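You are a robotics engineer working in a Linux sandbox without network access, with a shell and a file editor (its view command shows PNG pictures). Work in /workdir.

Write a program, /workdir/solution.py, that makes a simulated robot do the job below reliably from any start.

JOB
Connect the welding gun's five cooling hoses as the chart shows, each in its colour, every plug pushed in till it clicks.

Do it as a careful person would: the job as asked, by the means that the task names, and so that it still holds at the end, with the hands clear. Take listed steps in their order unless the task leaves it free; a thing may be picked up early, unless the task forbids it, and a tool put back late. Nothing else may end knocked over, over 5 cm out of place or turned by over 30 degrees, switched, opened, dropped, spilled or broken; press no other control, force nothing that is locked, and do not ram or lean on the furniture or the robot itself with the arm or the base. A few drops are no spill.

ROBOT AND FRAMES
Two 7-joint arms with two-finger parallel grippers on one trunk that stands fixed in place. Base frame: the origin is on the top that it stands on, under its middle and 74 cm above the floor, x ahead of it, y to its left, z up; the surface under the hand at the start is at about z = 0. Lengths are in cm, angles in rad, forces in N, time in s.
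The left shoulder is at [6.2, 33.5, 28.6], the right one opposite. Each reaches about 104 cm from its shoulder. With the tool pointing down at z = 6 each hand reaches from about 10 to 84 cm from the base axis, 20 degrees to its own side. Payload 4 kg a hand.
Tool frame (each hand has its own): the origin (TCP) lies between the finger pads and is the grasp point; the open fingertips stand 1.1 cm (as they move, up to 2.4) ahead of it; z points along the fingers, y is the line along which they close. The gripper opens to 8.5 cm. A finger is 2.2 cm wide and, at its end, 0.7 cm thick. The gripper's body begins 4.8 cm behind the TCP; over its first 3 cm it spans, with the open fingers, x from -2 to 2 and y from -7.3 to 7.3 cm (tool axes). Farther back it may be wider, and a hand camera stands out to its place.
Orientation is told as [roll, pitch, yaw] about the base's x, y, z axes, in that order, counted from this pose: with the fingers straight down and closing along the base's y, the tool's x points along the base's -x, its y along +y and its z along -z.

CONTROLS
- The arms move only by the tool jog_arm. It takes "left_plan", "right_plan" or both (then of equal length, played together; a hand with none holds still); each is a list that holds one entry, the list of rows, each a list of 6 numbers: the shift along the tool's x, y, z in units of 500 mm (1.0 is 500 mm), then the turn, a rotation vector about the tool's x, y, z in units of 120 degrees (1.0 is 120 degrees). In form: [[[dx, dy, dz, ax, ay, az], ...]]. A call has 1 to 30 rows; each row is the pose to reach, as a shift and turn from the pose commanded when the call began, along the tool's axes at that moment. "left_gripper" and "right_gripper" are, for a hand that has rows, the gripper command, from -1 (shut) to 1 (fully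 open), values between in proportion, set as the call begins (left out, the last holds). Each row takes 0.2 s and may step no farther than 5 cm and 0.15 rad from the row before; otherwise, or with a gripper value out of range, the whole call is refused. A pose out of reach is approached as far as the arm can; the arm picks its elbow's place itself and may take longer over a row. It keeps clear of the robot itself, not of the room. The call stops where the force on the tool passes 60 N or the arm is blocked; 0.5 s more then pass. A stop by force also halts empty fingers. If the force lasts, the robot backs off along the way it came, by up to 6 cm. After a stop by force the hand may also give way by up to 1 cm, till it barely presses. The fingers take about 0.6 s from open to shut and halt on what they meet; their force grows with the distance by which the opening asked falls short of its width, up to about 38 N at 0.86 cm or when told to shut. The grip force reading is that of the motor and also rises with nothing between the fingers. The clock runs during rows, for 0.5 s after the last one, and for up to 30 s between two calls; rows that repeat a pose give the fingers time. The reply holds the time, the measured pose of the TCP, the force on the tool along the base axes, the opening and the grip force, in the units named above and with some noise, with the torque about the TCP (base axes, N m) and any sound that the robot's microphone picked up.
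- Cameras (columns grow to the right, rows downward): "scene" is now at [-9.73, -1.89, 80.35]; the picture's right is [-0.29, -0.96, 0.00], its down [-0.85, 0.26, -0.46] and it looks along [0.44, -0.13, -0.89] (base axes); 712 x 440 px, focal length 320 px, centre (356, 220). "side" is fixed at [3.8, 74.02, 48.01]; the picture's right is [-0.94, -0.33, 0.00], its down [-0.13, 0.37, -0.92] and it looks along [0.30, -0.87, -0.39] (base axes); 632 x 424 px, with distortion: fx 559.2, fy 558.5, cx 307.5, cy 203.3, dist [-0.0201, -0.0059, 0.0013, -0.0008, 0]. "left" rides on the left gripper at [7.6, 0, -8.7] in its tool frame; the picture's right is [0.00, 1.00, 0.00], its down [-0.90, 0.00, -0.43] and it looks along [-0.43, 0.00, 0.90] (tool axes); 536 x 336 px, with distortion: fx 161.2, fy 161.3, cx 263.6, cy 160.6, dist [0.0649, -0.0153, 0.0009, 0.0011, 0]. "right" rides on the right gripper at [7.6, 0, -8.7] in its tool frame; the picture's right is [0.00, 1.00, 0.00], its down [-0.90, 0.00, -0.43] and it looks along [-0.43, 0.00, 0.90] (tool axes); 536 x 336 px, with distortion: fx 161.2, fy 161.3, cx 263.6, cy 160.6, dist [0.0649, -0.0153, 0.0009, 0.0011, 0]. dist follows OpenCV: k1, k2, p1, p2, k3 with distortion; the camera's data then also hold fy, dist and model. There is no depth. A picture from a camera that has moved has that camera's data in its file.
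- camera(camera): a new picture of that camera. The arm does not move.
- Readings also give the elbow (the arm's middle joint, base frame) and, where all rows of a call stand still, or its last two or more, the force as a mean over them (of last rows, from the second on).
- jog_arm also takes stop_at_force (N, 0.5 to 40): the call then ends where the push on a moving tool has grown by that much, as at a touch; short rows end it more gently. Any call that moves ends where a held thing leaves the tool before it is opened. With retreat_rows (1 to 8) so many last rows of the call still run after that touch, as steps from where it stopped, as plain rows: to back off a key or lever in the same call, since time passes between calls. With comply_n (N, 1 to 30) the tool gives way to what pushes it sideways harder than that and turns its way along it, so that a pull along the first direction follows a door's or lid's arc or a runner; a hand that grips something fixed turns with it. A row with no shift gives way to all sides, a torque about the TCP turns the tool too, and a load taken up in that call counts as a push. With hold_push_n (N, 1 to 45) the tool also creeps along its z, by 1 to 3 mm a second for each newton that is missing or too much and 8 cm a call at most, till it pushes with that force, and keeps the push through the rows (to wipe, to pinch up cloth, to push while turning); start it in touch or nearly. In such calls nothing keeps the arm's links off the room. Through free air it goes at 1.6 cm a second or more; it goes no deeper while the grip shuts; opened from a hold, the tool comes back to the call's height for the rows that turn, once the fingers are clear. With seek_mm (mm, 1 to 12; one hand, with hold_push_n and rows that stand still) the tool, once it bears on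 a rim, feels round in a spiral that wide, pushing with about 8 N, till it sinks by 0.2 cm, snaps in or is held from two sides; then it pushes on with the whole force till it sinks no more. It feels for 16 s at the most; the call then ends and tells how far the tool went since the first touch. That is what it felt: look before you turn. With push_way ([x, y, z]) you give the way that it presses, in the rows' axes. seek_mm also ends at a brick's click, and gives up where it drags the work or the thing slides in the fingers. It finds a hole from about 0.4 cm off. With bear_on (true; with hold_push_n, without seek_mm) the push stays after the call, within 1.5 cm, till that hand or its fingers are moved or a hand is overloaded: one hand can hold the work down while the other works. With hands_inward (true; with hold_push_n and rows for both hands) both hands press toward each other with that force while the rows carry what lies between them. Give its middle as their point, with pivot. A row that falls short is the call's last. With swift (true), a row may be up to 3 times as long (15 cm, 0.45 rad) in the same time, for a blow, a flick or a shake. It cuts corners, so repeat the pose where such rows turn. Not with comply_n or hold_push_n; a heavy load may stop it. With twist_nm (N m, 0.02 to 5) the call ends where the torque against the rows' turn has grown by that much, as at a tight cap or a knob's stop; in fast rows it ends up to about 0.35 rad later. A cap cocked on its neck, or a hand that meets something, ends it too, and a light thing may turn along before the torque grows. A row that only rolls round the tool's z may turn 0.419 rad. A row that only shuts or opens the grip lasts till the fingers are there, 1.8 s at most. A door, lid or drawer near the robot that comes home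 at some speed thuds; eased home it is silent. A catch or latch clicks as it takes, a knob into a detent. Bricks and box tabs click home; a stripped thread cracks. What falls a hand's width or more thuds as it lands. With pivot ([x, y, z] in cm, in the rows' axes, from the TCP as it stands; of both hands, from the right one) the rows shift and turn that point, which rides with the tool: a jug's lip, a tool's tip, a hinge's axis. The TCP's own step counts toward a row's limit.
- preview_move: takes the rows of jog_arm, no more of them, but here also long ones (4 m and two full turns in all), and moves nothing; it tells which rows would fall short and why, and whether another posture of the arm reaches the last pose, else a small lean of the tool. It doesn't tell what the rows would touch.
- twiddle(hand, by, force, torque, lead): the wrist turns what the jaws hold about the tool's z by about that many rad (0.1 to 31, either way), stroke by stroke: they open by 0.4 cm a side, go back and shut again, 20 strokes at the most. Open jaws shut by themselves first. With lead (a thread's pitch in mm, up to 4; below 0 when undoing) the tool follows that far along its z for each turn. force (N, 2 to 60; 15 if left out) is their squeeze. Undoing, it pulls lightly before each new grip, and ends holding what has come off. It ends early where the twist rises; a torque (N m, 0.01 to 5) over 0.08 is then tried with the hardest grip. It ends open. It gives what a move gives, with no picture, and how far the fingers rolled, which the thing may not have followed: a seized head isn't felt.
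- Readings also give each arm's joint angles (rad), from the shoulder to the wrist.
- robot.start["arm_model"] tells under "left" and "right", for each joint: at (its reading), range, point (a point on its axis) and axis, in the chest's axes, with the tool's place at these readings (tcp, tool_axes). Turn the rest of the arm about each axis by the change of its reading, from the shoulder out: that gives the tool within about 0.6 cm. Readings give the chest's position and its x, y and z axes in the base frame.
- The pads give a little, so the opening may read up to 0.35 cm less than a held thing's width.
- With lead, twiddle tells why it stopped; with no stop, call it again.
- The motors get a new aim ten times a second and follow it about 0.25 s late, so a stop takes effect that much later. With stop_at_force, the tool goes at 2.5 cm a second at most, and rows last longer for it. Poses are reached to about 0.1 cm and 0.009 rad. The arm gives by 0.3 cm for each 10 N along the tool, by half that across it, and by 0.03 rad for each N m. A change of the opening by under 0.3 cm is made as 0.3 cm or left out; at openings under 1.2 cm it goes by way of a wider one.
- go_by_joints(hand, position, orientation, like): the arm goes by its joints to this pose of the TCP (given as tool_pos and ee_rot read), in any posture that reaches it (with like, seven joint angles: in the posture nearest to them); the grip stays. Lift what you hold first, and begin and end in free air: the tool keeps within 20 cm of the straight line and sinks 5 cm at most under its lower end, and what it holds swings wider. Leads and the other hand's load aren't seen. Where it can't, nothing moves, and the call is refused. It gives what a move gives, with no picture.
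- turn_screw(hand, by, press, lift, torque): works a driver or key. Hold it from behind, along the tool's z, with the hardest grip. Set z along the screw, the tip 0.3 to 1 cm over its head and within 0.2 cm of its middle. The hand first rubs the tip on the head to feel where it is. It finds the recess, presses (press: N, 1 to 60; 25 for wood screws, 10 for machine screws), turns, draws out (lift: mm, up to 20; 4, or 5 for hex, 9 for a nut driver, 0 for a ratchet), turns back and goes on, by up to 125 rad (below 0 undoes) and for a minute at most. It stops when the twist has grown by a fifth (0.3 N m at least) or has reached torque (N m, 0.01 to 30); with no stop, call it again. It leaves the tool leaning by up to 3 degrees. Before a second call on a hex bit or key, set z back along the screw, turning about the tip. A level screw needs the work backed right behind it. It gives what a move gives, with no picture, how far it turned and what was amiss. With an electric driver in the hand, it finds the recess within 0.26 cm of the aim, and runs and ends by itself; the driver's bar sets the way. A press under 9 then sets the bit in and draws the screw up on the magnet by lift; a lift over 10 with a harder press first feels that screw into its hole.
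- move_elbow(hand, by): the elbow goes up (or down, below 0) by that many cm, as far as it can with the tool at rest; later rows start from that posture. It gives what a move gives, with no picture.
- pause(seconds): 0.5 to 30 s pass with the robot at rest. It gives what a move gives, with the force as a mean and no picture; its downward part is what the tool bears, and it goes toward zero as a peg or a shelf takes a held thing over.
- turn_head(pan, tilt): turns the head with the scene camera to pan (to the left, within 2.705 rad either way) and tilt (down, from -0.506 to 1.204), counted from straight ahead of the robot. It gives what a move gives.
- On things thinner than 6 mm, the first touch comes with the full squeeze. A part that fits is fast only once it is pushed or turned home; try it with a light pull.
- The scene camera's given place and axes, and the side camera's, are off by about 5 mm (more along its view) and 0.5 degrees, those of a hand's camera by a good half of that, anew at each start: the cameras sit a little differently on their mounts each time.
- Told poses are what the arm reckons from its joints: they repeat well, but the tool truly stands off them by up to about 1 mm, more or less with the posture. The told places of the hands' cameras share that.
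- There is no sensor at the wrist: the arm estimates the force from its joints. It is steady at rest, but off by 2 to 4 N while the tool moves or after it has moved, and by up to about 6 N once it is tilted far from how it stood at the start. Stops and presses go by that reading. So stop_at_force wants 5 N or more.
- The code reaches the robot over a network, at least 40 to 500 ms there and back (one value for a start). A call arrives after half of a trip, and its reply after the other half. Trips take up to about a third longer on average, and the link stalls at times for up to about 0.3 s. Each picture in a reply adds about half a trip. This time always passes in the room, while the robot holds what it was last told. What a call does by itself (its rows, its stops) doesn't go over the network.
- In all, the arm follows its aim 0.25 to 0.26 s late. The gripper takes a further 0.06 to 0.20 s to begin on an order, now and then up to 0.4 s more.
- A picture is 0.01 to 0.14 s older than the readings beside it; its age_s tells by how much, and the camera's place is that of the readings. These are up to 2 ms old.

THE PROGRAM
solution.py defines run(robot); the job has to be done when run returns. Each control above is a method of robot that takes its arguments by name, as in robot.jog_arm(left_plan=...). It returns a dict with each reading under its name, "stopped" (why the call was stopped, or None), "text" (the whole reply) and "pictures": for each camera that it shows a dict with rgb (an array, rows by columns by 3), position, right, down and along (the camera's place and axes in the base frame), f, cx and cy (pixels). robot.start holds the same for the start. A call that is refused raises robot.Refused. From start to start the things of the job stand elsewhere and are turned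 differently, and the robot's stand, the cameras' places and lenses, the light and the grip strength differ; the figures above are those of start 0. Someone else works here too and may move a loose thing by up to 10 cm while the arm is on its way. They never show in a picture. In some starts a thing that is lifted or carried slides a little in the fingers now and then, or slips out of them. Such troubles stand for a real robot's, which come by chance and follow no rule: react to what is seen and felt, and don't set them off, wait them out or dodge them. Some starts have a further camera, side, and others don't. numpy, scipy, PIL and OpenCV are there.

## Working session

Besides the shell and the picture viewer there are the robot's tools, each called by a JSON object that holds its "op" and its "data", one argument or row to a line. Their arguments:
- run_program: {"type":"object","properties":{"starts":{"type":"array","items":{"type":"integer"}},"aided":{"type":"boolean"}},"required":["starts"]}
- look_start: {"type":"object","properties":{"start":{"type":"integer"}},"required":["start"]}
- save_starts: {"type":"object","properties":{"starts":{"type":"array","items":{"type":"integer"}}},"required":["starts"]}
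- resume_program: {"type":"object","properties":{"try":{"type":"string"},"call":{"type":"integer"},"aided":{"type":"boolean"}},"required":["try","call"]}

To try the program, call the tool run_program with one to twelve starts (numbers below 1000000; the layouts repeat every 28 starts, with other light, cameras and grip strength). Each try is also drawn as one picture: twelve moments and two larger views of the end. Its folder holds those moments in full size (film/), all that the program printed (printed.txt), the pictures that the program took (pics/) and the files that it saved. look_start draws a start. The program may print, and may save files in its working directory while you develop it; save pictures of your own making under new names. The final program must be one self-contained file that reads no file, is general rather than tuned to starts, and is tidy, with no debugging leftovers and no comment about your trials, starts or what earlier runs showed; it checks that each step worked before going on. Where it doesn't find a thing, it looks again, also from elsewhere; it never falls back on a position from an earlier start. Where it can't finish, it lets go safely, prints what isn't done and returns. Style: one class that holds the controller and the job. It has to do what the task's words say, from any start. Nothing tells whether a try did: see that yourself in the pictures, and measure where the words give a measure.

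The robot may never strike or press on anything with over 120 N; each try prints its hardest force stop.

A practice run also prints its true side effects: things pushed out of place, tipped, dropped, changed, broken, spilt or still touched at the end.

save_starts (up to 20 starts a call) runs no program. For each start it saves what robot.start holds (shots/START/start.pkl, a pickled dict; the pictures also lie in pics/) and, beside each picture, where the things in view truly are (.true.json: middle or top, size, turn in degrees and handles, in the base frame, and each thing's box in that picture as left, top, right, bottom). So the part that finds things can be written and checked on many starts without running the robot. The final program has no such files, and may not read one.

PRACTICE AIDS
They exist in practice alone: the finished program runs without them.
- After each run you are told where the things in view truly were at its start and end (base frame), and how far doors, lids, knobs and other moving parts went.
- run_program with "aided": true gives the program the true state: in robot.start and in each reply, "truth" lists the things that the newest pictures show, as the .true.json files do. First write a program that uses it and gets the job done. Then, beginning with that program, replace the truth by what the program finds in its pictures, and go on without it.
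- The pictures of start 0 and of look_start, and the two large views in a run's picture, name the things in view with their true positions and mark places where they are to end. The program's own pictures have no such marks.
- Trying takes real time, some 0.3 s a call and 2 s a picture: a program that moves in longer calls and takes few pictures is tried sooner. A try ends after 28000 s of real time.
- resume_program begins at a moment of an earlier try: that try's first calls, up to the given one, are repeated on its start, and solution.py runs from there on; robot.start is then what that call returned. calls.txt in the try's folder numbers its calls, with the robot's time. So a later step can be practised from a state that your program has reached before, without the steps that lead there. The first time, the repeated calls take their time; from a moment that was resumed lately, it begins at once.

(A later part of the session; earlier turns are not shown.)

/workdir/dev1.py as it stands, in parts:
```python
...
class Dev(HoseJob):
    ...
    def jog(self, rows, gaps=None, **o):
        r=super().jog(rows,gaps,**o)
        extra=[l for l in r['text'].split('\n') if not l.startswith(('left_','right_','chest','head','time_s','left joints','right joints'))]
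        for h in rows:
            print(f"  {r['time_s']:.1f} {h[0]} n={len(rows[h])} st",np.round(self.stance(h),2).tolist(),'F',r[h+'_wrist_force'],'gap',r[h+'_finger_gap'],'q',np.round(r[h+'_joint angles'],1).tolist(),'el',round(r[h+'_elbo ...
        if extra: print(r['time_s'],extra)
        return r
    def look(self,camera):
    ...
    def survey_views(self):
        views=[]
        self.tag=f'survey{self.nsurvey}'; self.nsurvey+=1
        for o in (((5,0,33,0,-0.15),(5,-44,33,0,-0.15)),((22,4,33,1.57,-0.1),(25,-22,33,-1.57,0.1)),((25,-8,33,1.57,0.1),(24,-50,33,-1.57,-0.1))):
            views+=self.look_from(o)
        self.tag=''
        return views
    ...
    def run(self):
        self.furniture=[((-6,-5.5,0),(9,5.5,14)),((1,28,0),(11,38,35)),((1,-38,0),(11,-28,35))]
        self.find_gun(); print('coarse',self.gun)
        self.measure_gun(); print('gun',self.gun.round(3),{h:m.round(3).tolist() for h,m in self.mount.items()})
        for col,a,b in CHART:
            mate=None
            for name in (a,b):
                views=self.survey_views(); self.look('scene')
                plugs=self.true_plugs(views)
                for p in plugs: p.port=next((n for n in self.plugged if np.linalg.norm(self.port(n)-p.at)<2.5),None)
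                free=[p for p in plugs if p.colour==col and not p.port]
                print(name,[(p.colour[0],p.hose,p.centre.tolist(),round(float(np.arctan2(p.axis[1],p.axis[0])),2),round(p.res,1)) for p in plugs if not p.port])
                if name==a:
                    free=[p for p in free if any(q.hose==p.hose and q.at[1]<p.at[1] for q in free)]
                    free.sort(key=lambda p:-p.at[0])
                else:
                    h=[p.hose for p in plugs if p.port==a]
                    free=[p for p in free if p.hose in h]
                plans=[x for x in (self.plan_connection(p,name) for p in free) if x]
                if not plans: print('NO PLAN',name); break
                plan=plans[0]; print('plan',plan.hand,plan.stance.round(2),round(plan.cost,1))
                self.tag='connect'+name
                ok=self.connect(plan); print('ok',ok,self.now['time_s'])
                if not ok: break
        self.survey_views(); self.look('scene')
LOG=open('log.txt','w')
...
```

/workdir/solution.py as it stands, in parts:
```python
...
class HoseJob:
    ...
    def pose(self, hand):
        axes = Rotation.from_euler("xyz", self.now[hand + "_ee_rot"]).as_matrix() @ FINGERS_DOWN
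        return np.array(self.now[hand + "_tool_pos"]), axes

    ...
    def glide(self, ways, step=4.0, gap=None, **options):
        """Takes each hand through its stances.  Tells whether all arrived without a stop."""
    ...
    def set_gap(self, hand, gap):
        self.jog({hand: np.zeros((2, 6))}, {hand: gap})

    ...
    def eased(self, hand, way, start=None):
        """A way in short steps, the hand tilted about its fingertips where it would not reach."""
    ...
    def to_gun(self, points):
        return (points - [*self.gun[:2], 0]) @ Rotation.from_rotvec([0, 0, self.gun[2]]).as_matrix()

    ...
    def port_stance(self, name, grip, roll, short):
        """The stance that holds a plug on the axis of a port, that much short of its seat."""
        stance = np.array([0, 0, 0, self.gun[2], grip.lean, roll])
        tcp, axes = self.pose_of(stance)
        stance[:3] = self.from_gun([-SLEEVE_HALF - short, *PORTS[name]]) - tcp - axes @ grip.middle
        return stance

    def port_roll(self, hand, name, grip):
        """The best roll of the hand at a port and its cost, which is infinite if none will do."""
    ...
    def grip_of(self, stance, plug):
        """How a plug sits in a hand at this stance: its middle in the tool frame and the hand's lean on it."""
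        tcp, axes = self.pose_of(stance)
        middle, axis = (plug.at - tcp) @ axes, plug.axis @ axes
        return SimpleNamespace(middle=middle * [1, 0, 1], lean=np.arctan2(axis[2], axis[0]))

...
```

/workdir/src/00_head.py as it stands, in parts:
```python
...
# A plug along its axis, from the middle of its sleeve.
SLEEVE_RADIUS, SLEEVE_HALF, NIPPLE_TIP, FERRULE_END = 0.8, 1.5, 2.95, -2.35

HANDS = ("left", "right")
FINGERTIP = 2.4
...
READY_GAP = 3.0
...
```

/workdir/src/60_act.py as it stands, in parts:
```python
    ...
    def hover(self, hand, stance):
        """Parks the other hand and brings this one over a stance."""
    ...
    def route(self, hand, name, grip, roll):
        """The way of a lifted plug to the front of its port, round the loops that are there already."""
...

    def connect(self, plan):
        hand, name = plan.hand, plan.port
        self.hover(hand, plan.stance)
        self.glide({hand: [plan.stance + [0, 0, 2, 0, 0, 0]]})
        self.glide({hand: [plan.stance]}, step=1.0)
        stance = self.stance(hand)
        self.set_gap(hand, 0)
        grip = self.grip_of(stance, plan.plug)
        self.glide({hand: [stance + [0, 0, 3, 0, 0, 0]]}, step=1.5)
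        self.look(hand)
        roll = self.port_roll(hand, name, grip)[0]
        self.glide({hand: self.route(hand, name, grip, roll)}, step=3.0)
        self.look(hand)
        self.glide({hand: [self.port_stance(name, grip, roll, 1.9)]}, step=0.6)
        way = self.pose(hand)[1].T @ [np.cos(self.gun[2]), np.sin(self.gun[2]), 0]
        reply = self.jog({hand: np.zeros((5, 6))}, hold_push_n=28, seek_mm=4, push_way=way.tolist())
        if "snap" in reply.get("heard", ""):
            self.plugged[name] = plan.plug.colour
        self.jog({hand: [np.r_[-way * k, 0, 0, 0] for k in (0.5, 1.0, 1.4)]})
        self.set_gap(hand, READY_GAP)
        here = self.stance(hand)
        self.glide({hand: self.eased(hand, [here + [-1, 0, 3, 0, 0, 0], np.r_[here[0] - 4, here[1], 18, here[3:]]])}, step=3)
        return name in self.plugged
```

View /workdir/runs/008_start6/film.png

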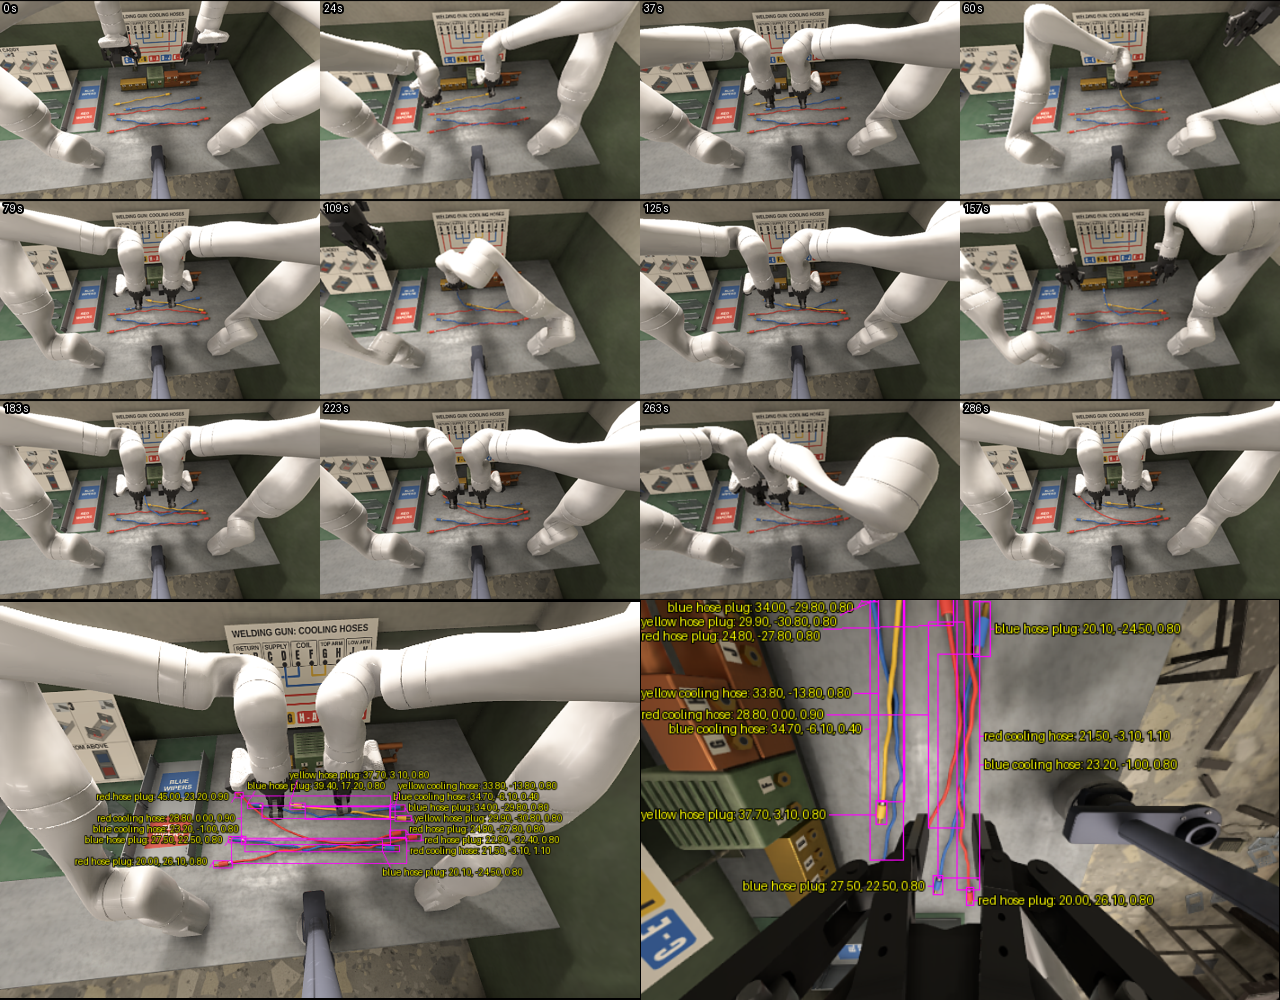

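```bash
cd /workdir && grep -n -B3 -A3 "hold_push" runs/008_start6/log.txt | cut -c1-420 | head -60; cat runs/008_start6/printed.txt | cut -c1-300 | head -30
```

```text
24-  48.2 l n=2 st [38.82, 23.54, 3.46, 1.74, 0.3, 0.0] F [-1.9, 0.0, -1.5] gap 1.55 q [0.4, 0.6, -0.1, 2.0, 0.4, 0.7, -2.6] el 23 
25-  53.1 l n=19 st [43.89, -5.52, 5.4, -0.0, 0.3, 0.0] F [-1.3, -0.5, -1.5] gap 1.55 q [0.6, 0.8, -0.5, 1.7, 0.9, 0.8, -1.6] el 16 
26-  54.9 l n=3 st [45.09, -5.39, 5.6, -0.0, 0.3, 0.0] F [-1.9, -1.8, -1.2] gap 1.55 q [0.6, 0.8, -0.5, 1.7, 0.9, 0.8, -1.6] el 16 
27:  58.8 l n=5 st [46.8, -5.46, 5.72, -0.0, 0.26, 0.02] F [-2.1, 0.0, -1.9] gap 1.55 q [0.6, 0.8, -0.5, 1.6, 0.8, 0.8, -1.5] el 17 {'hold_push_n': 28, 'seek_mm': 4} the left tool went since the first touch: [0.76, -0.02, 0.07] stopped in row 5 (left hand): it sank and bears again, or is held from two sides; the commanded pose is now the measured one
28-  60.1 l n=3 st [45.39, -5.4, 5.82, -0.0, 0.26, 0.02] F [-0.8, -0.7, -1.7] gap 1.55 q [0.6, 0.8, -0.5, 1.6, 0.8, 0.8, -1.5] el 17 
29-  61.5 l n=2 st [45.38, -5.4, 5.81, -0.0, 0.26, 0.02] F [-0.7, -0.5, -1.3] gap 3.04 q [0.6, 0.8, -0.5, 1.6, 0.8, 0.8, -1.5] el 17 
30-  63.8 l n=8 st [41.44, -5.47, 18.05, -0.0, 0.26, 0.01] F [-0.3, -1.6, -2.2] gap 3.04 q [0.6, 0.6, -0.6, 1.6, 0.6, 1.1, -1.4] el 21 
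--
43-  96.4 r n=3 st [34.25, 16.91, 3.44, 1.65, 0.3, -0.0] F [-0.2, 0.3, -1.2] gap 1.55 q [0.8, 0.8, -0.2, 1.7, -0.1, 0.5, 0.8] el -12 
44-  101.1 r n=18 st [44.16, 9.94, 4.15, 0.0, 0.3, -0.0] F [-1.5, 0.5, -0.9] gap 1.55 q [1.4, 0.9, 0.7, 1.6, -0.4, 0.7, -0.6] el -1 
45-  102.6 r n=2 st [45.15, 9.9, 4.1, -0.0, 0.3, 0.0] F [-1.5, 0.2, -1.2] gap 1.55 q [1.4, 0.9, 0.7, 1.6, -0.4, 0.7, -0.6] el -2 
46:  108.6 r n=5 st [46.83, 9.94, 4.24, 0.01, 0.22, -0.0] F [-3.4, 0.9, -0.9] gap 1.55 q [1.2, 0.9, 0.6, 1.5, -0.4, 0.8, -0.6] el -2 {'hold_push_n': 28, 'seek_mm': 4} the right tool went since the first touch: [0.82, 0.0, 0.11] stopped in row 5 (right hand): it sank and bears again, or is held from two sides; the commanded pose is now the measured one
47-  110.0 r n=3 st [45.41, 9.87, 4.4, 0.0, 0.22, 0.0] F [-1.3, 1.6, -0.6] gap 1.55 q [1.3, 0.9, 0.6, 1.5, -0.4, 0.8, -0.6] el -2 
48-  111.4 r n=2 st [45.41, 9.9, 4.4, 0.0, 0.22, 0.0] F [-1.2, 1.7, -0.5] gap 3.04 q [1.3, 0.9, 0.6, 1.5, -0.4, 0.8, -0.6] el -2 
49-  113.9 r n=8 st [41.39, 9.95, 17.94, 0.0, 0.22, 0.0] F [-1.1, 0.8, -0.3] gap 3.04 q [1.4, 0.7, 0.7, 1.5, -0.3, 1.0, -0.7] el -8 
--
61-  137.4 l n=2 st [40.83, 17.93, 3.4, 1.13, 0.3, -0.0] F [-0.6, -0.7, -1.4] gap 1.6 q [0.1, 0.8, -0.8, 2.0, 1.1, 1.0, -2.7] el 30 
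62-  141.3 l n=14 st [44.0, 5.53, 3.98, -0.01, 0.3, -0.0] F [0.0, -0.4, -1.3] gap 1.6 q [0.1, 0.9, -1.0, 2.0, 1.4, 0.9, -1.9] el 30 
63-  143.1 l n=3 st [45.24, 5.74, 4.06, 0.0, 0.3, -0.0] F [-0.1, -1.4, -0.9] gap 1.6 q [0.1, 0.9, -1.0, 2.0, 1.4, 0.9, -1.9] el 30 
64:  147.5 l n=5 st [47.31, 5.63, 4.12, -0.0, 0.21, 0.01] F [-2.1, -0.8, -1.4] gap 1.6 q [0.1, 0.9, -1.0, 1.8, 1.2, 1.0, -1.7] el 31 {'hold_push_n': 28, 'seek_mm': 4} the left tool went since the first touch: [1.31, -0.02, 0.1] heard: snap stopped in row 5 (left hand): it sank and bears again, or is held from two sides; the commanded pose is now the measured one
65-  148.9 l n=3 st [45.96, 5.62, 4.16, -0.0, 0.21, 0.01] F [0.2, -0.6, -3.7] gap 1.6 q [0.1, 0.9, -1.0, 1.9, 1.2, 1.0, -1.7] el 31  heard: pop
66-  150.3 l n=2 st [45.96, 5.63, 4.28, -0.0, 0.21, 0.01] F [0.8, 0.5, -2.0] gap 3.04 q [0.1, 0.9, -1.0, 1.9, 1.2, 1.0, -1.7] el 31 
67-  152.7 l n=8 st [41.87, 5.68, 18.0, -0.0, 0.21, 0.01] F [-0.1, -0.2, -0.9] gap 3.04 q [-0.0, 0.7, -1.3, 1.8, 0.9, 1.2, -1.5] el 34 
--
85-  194.9 l n=3 st [31.62, 26.43, 3.5, 1.57, 0.3, -0.0] F [-1.2, -0.1, -0.8] gap 1.55 q [0.3, 0.5, -0.3, 2.3, 0.7, 0.6, -2.8] el 26 
86-  199.4 l n=17 st [44.11, 14.3, 4.02, 0.0, 0.3, -0.0] F [-1.2, -0.4, -1.8] gap 1.55 q [0.2, 0.6, -0.5, 2.2, 1.3, 0.4, -1.8] el 28 
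87-  201.0 l n=2 st [45.19, 14.28, 4.18, 0.0, 0.3, 0.0] F [-1.4, -0.9, -0.3] gap 1.55 q [0.2, 0.6, -0.5, 2.2, 1.2, 0.5, -1.7] el 29 
88:  204.8 l n=5 st [46.87, 14.27, 4.22, -0.01, 0.26, 0.01] F [-2.3, -0.6, -1.7] gap 1.55 q [0.1, 0.6, -0.6, 2.1, 1.1, 0.5, -1.5] el 30 {'hold_push_n': 28, 'seek_mm': 4} the left tool went since the first touch: [0.67, 0.01, 0.07] stopped in row 5 (left hand): it sank and bears again, or is held from two sides; the commanded pose is now the measured one
89-  206.1 l n=3 st [45.45, 14.29, 4.29, -0.01, 0.25, 0.01] F [0.2, -1.5, -1.9] gap 1.55 q [0.2, 0.6, -0.6, 2.1, 1.1, 0.5, -1.5] el 30 
90-  207.6 l n=2 st [45.44, 14.28, 4.28, -0.01, 0.25, 0.01] F [0.4, -1.4, -1.3] gap 3.04 q [0.2, 0.6, -0.6, 2.1, 1.1, 0.5, -1.5] el 30 
91-  210.0 l n=8 st [41.42, 14.23, 17.99, -0.01, 0.26, 0.01] F [-1.6, -1.6, -1.4] gap 3.04 q [-0.1, 0.3, -0.9, 2.0, 0.6, 0.8, -1.1] el 35 
--
104-  238.4 r n=3 st [44.13, 18.95, 3.44, 0.82, 0.3, 0.0] F [-2.0, 1.2, -1.0] gap 1.6 q [1.1, 0.8, 0.2, 1.5, -0.2, 0.5, 0.0] el -6 
105-  242.6 r n=12 st [44.1, 18.58, 3.97, -0.0, 0.38, 0.0] F [-1.9, 0.6, 0.1] gap 1.6 q [1.5, 1.0, 0.7, 1.4, -0.3, 0.7, -0.9] el 2 
106-  244.1 r n=2 st [45.22, 18.59, 3.99, -0.0, 0.38, 0.0] F [-2.3, 1.4, -0.7] gap 1.6 q [1.4, 1.0, 0.7, 1.3, -0.3, 0.8, -0.9] el 2 
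107:  248.9 r n=5 st [47.32, 18.51, 4.09, -0.0, 0.3, -0.03] F [-2.7, 0.6, -1.1] gap 1.6 q [1.3, 1.0, 0.6, 1.2, -0.3, 0.9, -0.8] el 2 {'hold_push_n': 28, 'seek_mm': 4} the right tool went since the first touch: [1.3, 0.05, 0.12] heard: snap stopped in row 5 (right hand): it sank and bears again, or is held from two sides; the commanded pose is now the measured one
108-  250.3 r n=3 st [46.0, 18.51, 4.08, -0.01, 0.3, -0.03] F [0.4, 1.2, -2.6] gap 1.6 q [1.3, 1.0, 0.6, 1.2, -0.3, 0.9, -0.8] el 2  heard: pop
109-  252.1 r n=2 st [45.96, 18.53, 4.19, -0.0, 0.29, -0.03] F [-0.8, 1.0, -0.7] gap 3.04 q [1.3, 1.0, 0.6, 1.2, -0.3, 0.9, -0.8] el 2 
110-  255.2 r n=8 st [41.94, 18.51, 17.85, -0.0, 0.29, -0.03] F [-1.2, 0.8, -0.9] gap 3.04 q [1.4, 0.8, 0.7, 1.1, -0.2, 1.2, -0.9] el -3 
coarse [5.000e+01 1.775e+01 1.000e-02]
gun [48.436 18.544  0.   ] {'left': [0.001, -0.0, 0.0, 0.029, 0.226, 0.078], 'right': [0.005, 0.002, -0.001, 0.332, -0.056, -0.456]}
35.5 ['left hand out of reach, approached as far as the arm can: row 2 (row 2: the arm would meet the other arm; short by 2.7 cm and 0.052 rad)']
F [('b', 0, [27.6, 22.5, 0.8], 1.33, np.float64(0.1)), ('b', 0, [20.1, -24.5, 0.8], -1.74, np.float64(0.1)), ('b', 3, [34.3, 17.0, 0.8], 1.65, np.float64(0.0)), ('b', 3, [38.4, -30.7, 0.8], -1.49, np.float64(0.0)), ('y', 6, [38.7, 23.8, 0.8], 1.74, np.float64(0.0)), ('y', 6, [43.5, -10.7, 0.8], -1.4
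plan left [38.73 23.62  0.43  1.74  0.3   0.  ] 0.1
58.8 ['the left tool went since the first touch: [0.76, -0.02, 0.07]', 'stopped in row 5 (left hand): it sank and bears again, or is held from two sides; the commanded pose is now the measured one']
ok False 63.8
77.9 ['left hand out of reach, approached as far as the arm can: row 3 (row 3: the arm would meet the other arm; short by 2.8 cm and 0.052 rad)']
C [('b', 0, [27.6, 22.5, 0.8], 1.33, np.float64(0.1)), ('b', 0, [20.1, -24.5, 0.8], -1.74, np.float64(0.1)), ('b', 3, [34.3, 17.0, 0.8], 1.65, np.float64(0.0)), ('b', 3, [38.3, -30.7, 0.8], -1.49, np.float64(0.0)), ('y', 6, [39.5, 2.5, 0.8], 1.28, np.float64(0.0)), ('y', 6, [29.1, -30.7, 0.8], -1.87
plan right [34.32 16.82  0.43  1.65  0.3   0.  ] 0.1
108.6 ['the right tool went since the first touch: [0.82, 0.0, 0.11]', 'stopped in row 5 (right hand): it sank and bears again, or is held from two sides; the commanded pose is now the measured one']
ok False 113.9
124.3 ['left hand out of reach, approached as far as the arm can: row 2 (row 2: the arm would meet the other arm; short by 2.8 cm and 0.052 rad)']
D [('b', 0, [27.6, 22.5, 0.8], 1.33, np.float64(0.1)), ('b', 0, [20.1, -24.5, 0.8], -1.74, np.float64(0.1)), ('b', 3, [40.8, 18.0, 0.8], 1.13, np.float64(0.1)), ('b', 3, [36.7, -27.7, 0.8], -1.37, np.float64(0.1)), ('y', 6, [36.6, 3.4, 0.8], 1.28, np.float64(0.0)), ('y', 6, [28.9, -30.5, 0.8], -1.7,
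plan left [40.72 17.83  0.43  1.13  0.3   0.  ] 0.1
147.5 ['the left tool went since the first touch: [1.31, -0.02, 0.1]', 'heard: snap', 'stopped in row 5 (left hand): it sank and bears again, or is held from two sides; the commanded pose is now the measured one']
148.9 ['heard: pop']
ok True 152.7
169.3 ['left hand out of reach, approached as far as the arm can: row 3 (row 3: the arm would meet the other arm; short by 2.9 cm and 0.052 rad)']
J [('b', 0, [27.6, 22.5, 0.8], 1.33, np.float64(0.1)), ('b', 0, [20.1, -24.5, 0.8], -1.74, np.float64(0.1)), ('b', 3, [46.2, 5.5, 4.1], 0.04, np.float64(0.1)), ('b', 3, [36.2, -28.1, 0.8], -1.14, np.float64(0.0)), ('y', 6, [36.4, 3.3, 0.8], 1.28, np.float64(0.0)), ('y', 6, [28.7, -30.5, 0.8], -1.7, 
NO PLAN J
182.3 ['left hand out of reach, approached as far as the arm can: row 3 (row 3: the arm would meet the other arm; short by 2.7 cm and 0.052 rad)']
B [('b', 0, [27.6, 22.5, 0.8], 1.33, np.float64(0.1)), ('b', 0, [20.1, -24.5, 0.8], -1.74, np.float64(0.1)), ('b', 3, [46.2, 5.5, 4.1], 0.04, np.float64(0.1)), ('b', 3, [36.2, -28.1, 0.8], -1.14, np.float64(0.0)), ('y', 6, [36.4, 3.3, 0.8], 1.28, np.float64(0.0)), ('y', 6, [28.7, -30.5, 0.8], -1.7, 
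plan left [31.6  26.52  0.43  1.57  0.3   0.  ] 0.1
204.8 ['the left tool went since the first touch: [0.67, 0.01, 0.07]', 'stopped in row 5 (left hand): it sank and bears again, or is held from two sides; the commanded pose is now the measured one']
ok False 210.0
221.7 ['left hand out of reach, approached as far as the arm can: row 2 (row 2: the arm would meet the other arm; short by 1.4 cm and 0.017 rad)']
A [('b', 0, [27.6, 22.5, 0.8], 1.33, np.float64(0.1)), ('b', 0, [20.1, -24.5, 0.8], -1.74, np.float64(0.1)), ('b', 3, [39.3, 17.2, 0.8], 1.36, np.float64(0.0)), ('b', 3, [34.0, -29.8, 0.8], -1.48, np.float64(0.1)), ('y', 6, [37.7, 3.1, 0.8], 1.32, np.float64(0.0)), ('y', 6, [29.9, -30.8, 0.8], -1.74
plan right [44.2  18.9   0.43  0.82  0.3   0.  ] 0.2
248.9 ['the right tool went since the first touch: [1.3, 0.05, 0.12]', 'heard: snap', 'stopped in row 5 (right hand): it sank and bears again, or is held from two sides; the commanded pose is now the measured one']
```

```bash
cd /workdir && cut -c1-220 runs/005_start0/printed.txt | tail -45; echo ------; cut -c1-220 runs/006_start0/printed.txt | tail -40
```

```text
head pan, tilt: [-0.293, 1.091]
move left [27.13 18.66 10.57] -> [27.1, 18.75, 10.51] [0.002, -0.299, 1.505] F [-1.5, -1.6, -1.0] gap 1.56 None pics [] t 11.6 q [0.75, 0.391, -0.119, 2.244, 0.367, 0.763, 0.473]
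move left [38.8   4.86 11.27] -> [38.86, 4.88, 11.27] [-0.002, -0.302, -0.004] F [-2.7, -0.3, 0.0] gap 1.56 None pics [] t 15.1 q [0.586, 0.49, -0.379, 2.058, 0.812, 0.581, 1.559]
move left [43.8   4.86  6.27] -> [43.76, 4.81, 6.24] [0.0, -0.3, 0.007] F [-2.7, -1.5, -1.1] gap 1.56 None pics [] t 16.8 q [0.572, 0.642, -0.29, 1.986, 0.92, 0.49, 1.532]
0 [43.97, 4.86, 6.23] [0.002, -0.3, 0.005] [-0.8, -1.4, 2.1] [0.28, -0.11, 0.1] None [] head pan, tilt: [-0.293, 1.091]
1 [44.18, 4.82, 6.22] [0.002, -0.3, 0.005] [-1.4, -1.3, 1.5] [0.26, -0.2, 0.06] None [] head pan, tilt: [-0.293, 1.091]
2 [44.36, 4.85, 6.23] [0.002, -0.3, 0.005] [-0.7, -0.3, -0.2] [0.14, -0.15, -0.03] None [] head pan, tilt: [-0.293, 1.091]
3 [44.54, 4.81, 6.21] [0.002, -0.3, 0.005] [-2.0, -1.2, -0.2] [0.29, -0.36, 0.0] None [] head pan, tilt: [-0.293, 1.091]
4 [44.77, 4.81, 6.2] [0.002, -0.3, 0.005] [-2.9, -1.9, -0.2] [0.37, -0.52, 0.01] None [] head pan, tilt: [-0.293, 1.091]
5 [44.97, 4.76, 6.18] [0.002, -0.3, 0.005] [-1.3, -1.1, -0.5] [0.28, -0.34, 0.04] None [] head pan, tilt: [-0.293, 1.091]
6 [45.02, 4.81, 6.2] [0.002, -0.299, 0.004] [-7.4, -0.8, 0.9] [0.27, -0.55, 0.05] None [] head pan, tilt: [-0.293, 1.091]
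7 [45.11, 4.86, 6.3] [0.004, -0.299, 0.004] [-7.1, 0.3, 1.6] [0.21, -0.46, 0.01] None [] head pan, tilt: [-0.293, 1.091]
8 [45.13, 4.86, 6.32] [0.003, -0.297, 0.002] [-10.8, 0.6, 3.5] [0.22, -0.45, 0.02] None [] head pan, tilt: [-0.293, 1.091]
9 [45.48, 4.85, 6.32] [0.003, -0.297, 0.004] [-9.8, 0.4, 4.4] [0.14, -0.43, 0.03] None [] head pan, tilt: [-0.293, 1.091]
10 [45.86, 4.85, 6.31] [0.001, -0.3, 0.005] [-5.3, 1.2, 2.3] [0.04, -0.36, 0.05] None [] head pan, tilt: [-0.293, 1.091]
11 [45.91, 4.85, 6.32] [0.003, -0.298, 0.005] [-7.7, 0.9, 3.7] [0.21, -0.32, 0.11] None [] head pan, tilt: [-0.293, 1.091]
12 [45.97, 4.87, 6.32] [0.004, -0.297, 0.002] [-11.0, 0.3, 3.8] [0.26, -0.44, 0.12] None [] head pan, tilt: [-0.293, 1.091]
13 [46.04, 4.85, 6.33] [0.005, -0.293, 0.003] [-13.1, 2.2, 5.1] [0.23, -0.28, 0.14] None [] head pan, tilt: [-0.293, 1.091]
14 [46.08, 4.86, 6.34] [0.005, -0.292, 0.004] [-14.7, 2.0, 5.1] [0.22, -0.23, 0.14] None [] head pan, tilt: [-0.293, 1.091]
15 [46.14, 4.85, 6.35] [0.007, -0.29, 0.004] [-17.8, 2.9, 6.3] [0.25, -0.23, 0.17] None [] head pan, tilt: [-0.293, 1.091]
still left [46.17, 4.83, 6.35] [0.007, -0.29, 0.004] F [-2.1, -0.3, 1.1] gap 2.96 0.0 None t 39.6
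time_s: 39.6
left_tool_pos: [46.17, 4.83, 6.35]
left_ee_rot: [0.007, -0.29, 0.004]
left_wrist_force: [-2.1, -0.3, 1.1]
left_mean force: [-2.63, -0.19, 0.81]
left_torque: [0.14, -0.33, 0.03]
left_finger_gap: 2.96
left_grip_force: 0.0
left_joint angles: [0.504, 0.674, -0.332, 1.913, 0.88, 0.538, 1.63]
left_elbow: [29.09, 20.9, 61.6]
right_tool_pos: [29.96, -45.0, 34.99]
right_ee_rot: [-0.002, 0.0, 0.002]
right_wrist_force: [-1.5, 0.9, -0.9]
right_mean force: [-1.46, 0.97, -0.92]
right_torque: [-0.03, -0.31, 0.04]
right_finger_gap: 8.52
right_grip_force: 0.0
right_joint angles: [1.072, -0.424, 1.047, 1.841, 0.367, 1.524, 3.061]
right_elbow: [-1.3, -48.2, 67.19]
left joints allow a turn about the tool's z of: [1.745, -6.283]
chest position: [-0.0, -0.0, 28.57]
chest axes: [[1.0, 0.0, 0.0], [0.0, 1.0, 0.0], [0.0, 0.0, 1.0]]
head pan, tilt: [-0.293, 1.091]
move left [44.17  4.83 14.35] -> [44.89, 4.9, 14.23] [0.003, -0.298, 0.005] F [-0.9, -2.1, -0.1] gap 2.96 None pics [] t 41.2 q [0.421, 0.52, -0.473, 1.881, 0.724, 0.712, 1.78]
------
{'stopped': None, 'time_s': 38.2, 'left_tool_pos': [46.56, 4.84, 6.33], 'left_ee_rot': [0.005, -0.291, 0.0], 'left_wrist_force': [-16.8, 2.4, 6.6], 'left_mean force': [-16.58, 2.2, 6.3], 'left_torque': [0.17, -0.43, 0.01
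['heard: snap']
{'stopped': None, 'time_s': 39.4, 'left_tool_pos': [46.57, 4.84, 6.33], 'left_ee_rot': [0.007, -0.288, -0.002], 'left_wrist_force': [-22.8, 2.6, 8.4], 'left_mean force': [-22.65, 2.69, 8.34], 'left_torque': [0.18, -0.45,
[]
{'stopped': None, 'time_s': 40.6, 'left_tool_pos': [46.58, 4.83, 6.33], 'left_ee_rot': [0.011, -0.283, -0.002], 'left_wrist_force': [-28.4, 4.3, 10.4], 'left_mean force': [-28.22, 4.26, 10.34], 'left_torque': [0.21, -0.3
[]
{'stopped': None, 'time_s': 42.8, 'left_tool_pos': [46.59, 4.83, 6.33], 'left_ee_rot': [0.011, -0.281, -0.004], 'left_wrist_force': [-30.3, 4.0, 10.9], 'left_mean force': [-29.81, 3.85, 10.75], 'left_torque': [0.2, -0.31
[]

{'stopped': None, 'time_s': 44.2, 'left_tool_pos': [46.58, 4.83, 6.32], 'left_ee_rot': [0.009, -0.283, -0.002], 'left_wrist_force': [-24.5, 3.1, 9.2], 'left_mean force': [-24.85, 3.16, 9.3], 'left_torque': [0.2, -0.29, 0
[]
{'stopped': None, 'time_s': 45.4, 'left_tool_pos': [46.58, 4.83, 6.32], 'left_ee_rot': [0.007, -0.286, 0.0], 'left_wrist_force': [-20.6, 2.9, 8.0], 'left_mean force': [-20.57, 2.9, 8.01], 'left_torque': [0.19, -0.3, 0.03
[]
{'stopped': None, 'time_s': 46.7, 'left_tool_pos': [46.57, 4.84, 6.31], 'left_ee_rot': [0.005, -0.288, 0.0], 'left_wrist_force': [-16.6, 1.9, 6.6], 'left_mean force': [-16.73, 1.85, 6.67], 'left_torque': [0.18, -0.32, 0.
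[]
{'stopped': None, 'time_s': 47.9, 'left_tool_pos': [46.56, 4.84, 6.3], 'left_ee_rot': [0.003, -0.293, 0.003], 'left_wrist_force': [-11.2, 0.9, 5.0], 'left_mean force': [-11.45, 1.01, 5.12], 'left_torque': [0.19, -0.41, 0
[]
{'stopped': None, 'time_s': 49.1, 'left_tool_pos': [46.55, 4.84, 6.29], 'left_ee_rot': [0.003, -0.297, 0.004], 'left_wrist_force': [-7.6, 0.7, 3.7], 'left_mean force': [-7.54, 0.76, 3.82], 'left_torque': [0.19, -0.47, 0.
[]
{'stopped': None, 'time_s': 50.3, 'left_tool_pos': [46.55, 4.84, 6.28], 'left_ee_rot': [0.002, -0.299, 0.005], 'left_wrist_force': [-3.8, -0.2, 3.2], 'left_mean force': [-4.01, -0.3, 3.09], 'left_torque': [0.16, -0.52, -
[]
{'stopped': None, 'time_s': 51.5, 'left_tool_pos': [46.53, 4.85, 6.29], 'left_ee_rot': [0.0, -0.304, 0.007], 'left_wrist_force': [2.1, -0.8, 1.5], 'left_mean force': [1.96, -0.8, 1.55], 'left_torque': [0.14, -0.59, -0.05
[]
{'stopped': None, 'time_s': 52.7, 'left_tool_pos': [46.52, 4.85, 6.28], 'left_ee_rot': [-0.002, -0.307, 0.009], 'left_wrist_force': [6.1, -1.1, 0.4], 'left_mean force': [6.07, -1.08, 0.39], 'left_torque': [0.18, -0.63, -
[]
```

```bash
cd /workdir && python3 - <<'E'
import re
s=open('src/60_act.py').read()
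i=s.index("    def connect(self, plan):")
s=s[:i]+'''    def short_of_seat(self, hand, grip):
        tcp, axes = self.pose(hand)
        return SEAT - self.to_gun(tcp + axes @ grip.middle)[0]

    def push_in(self, hand, grip):
        """Pushes the held plug along its port till it clicks, then takes the push off."""
        inward = self.pose(hand)[1].T @ [np.cos(self.gun[2]), np.sin(self.gun[2]), 0]
        aim, sounds = self.short_of_seat(hand, grip), []

        def command(short):
            nonlocal aim
            count = int(abs(aim - short) / 0.3) + 1
            rows = [np.r_[inward * (aim - short) * k / count, 0, 0, 0] for k in range(1, count + 1)]
            sounds.append(self.jog({hand: rows}).get("heard", ""))
            aim = self.short_of_seat(hand, grip) if self.now["stopped"] else short

        command(-0.1)
        if self.short_of_seat(hand, grip) > 1.0:
            command(1.7)
            sounds.append(self.jog({hand: np.zeros((5, 6))}, hold_push_n=15, seek_mm=5,
                                   push_way=inward.tolist()).get("heard", ""))
            aim = self.short_of_seat(hand, grip)
        for beyond in (0.9, 1.3, 1.7, 2.1):
            if "snap" not in str(sounds) and self.short_of_seat(hand, grip) < 1.0:
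                command(-beyond)
        command(self.short_of_seat(hand, grip) - 0.1)
        return "snap" in str(sounds) and "pop" not in str(sounds)

    def connect(self, plan):
        hand, name = plan.hand, plan.port
        self.hover(hand, plan.stance)
        self.glide({hand: [plan.stance + [0, 0, 2, 0, 0, 0]]})
        self.glide({hand: [plan.stance]}, step=1.0)
        stance = self.stance(hand)
        self.set_gap(hand, 0)
        grip = self.grip_of(stance, plan.plug)
        self.glide({hand: [stance + [0, 0, 3, 0, 0, 0]]}, step=1.5)
        self.look(hand)
        roll = self.port_roll(hand, name, grip)[0]
        self.glide({hand: self.route(hand, name, grip, roll)}, step=3.0)
        self.look(hand)
        self.glide({hand: [self.port_stance(name, grip, roll, 1.9)]}, step=0.6)
        if self.push_in(hand, grip):
            self.plugged[name] = plan.plug.colour
        self.set_gap(hand, READY_GAP)
        here = self.stance(hand)
        self.glide({hand: self.eased(hand, [here + [-1, 0, 3, 0, 0, 0], np.r_[here[0] - 4, here[1], 18, here[3:]]])}, step=3)
        return name in self.plugged
'''
open('src/60_act.py','w').write(s)
s=open('src/00_head.py').read()
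s=s.replace("SLEEVE_RADIUS, SLEEVE_HALF, NIPPLE_TIP, FERRULE_END = 0.8, 1.5, 2.95, -2.35\n","SLEEVE_RADIUS, SLEEVE_HALF, NIPPLE_TIP, FERRULE_END = 0.8, 1.5, 2.95, -2.35\nSEAT = -1.15\n")
open('src/00_head.py','w').write(s)
s=open('dev1.py').read()
s=s.replace("((22,4,33,1.57,-0.1),(25,-22,33,-1.57,0.1)),((25,-8,33,1.57,0.1),(24,-50,33,-1.57,-0.1))","((22,6,33,1.57,-0.1),(25,-30,33,-1.57,0.1)),((25,-14,33,1.57,0.1),(24,-52,33,-1.57,-0.1))")
s=s.replace("print(name,[(p.colour[0],p.hose,p.centre.tolist(),round(float(np.arctan2(p.axis[1],p.axis[0])),2),round(p.res,1)) for p in plugs if not p.port])","print(name,[(p.colour[0],p.hose,p.centre.tolist(),round(float(np.arctan2(p.axis[1],p.axis[0])),2)) for p in plugs if not p.port],file=LOG)")
s=s.replace("print('plan',plan.hand,","print('plan',name,plan.hand,")
s=s.replace("if extra: print(r['time_s'],extra)","if extra and extra!=['heard: snap']: print(r['time_s'],str(extra)[:150])")
open('dev1.py','w').write(s)
E
cat src/*.py dev1.py > solution.py
```

```text
(no output)
```

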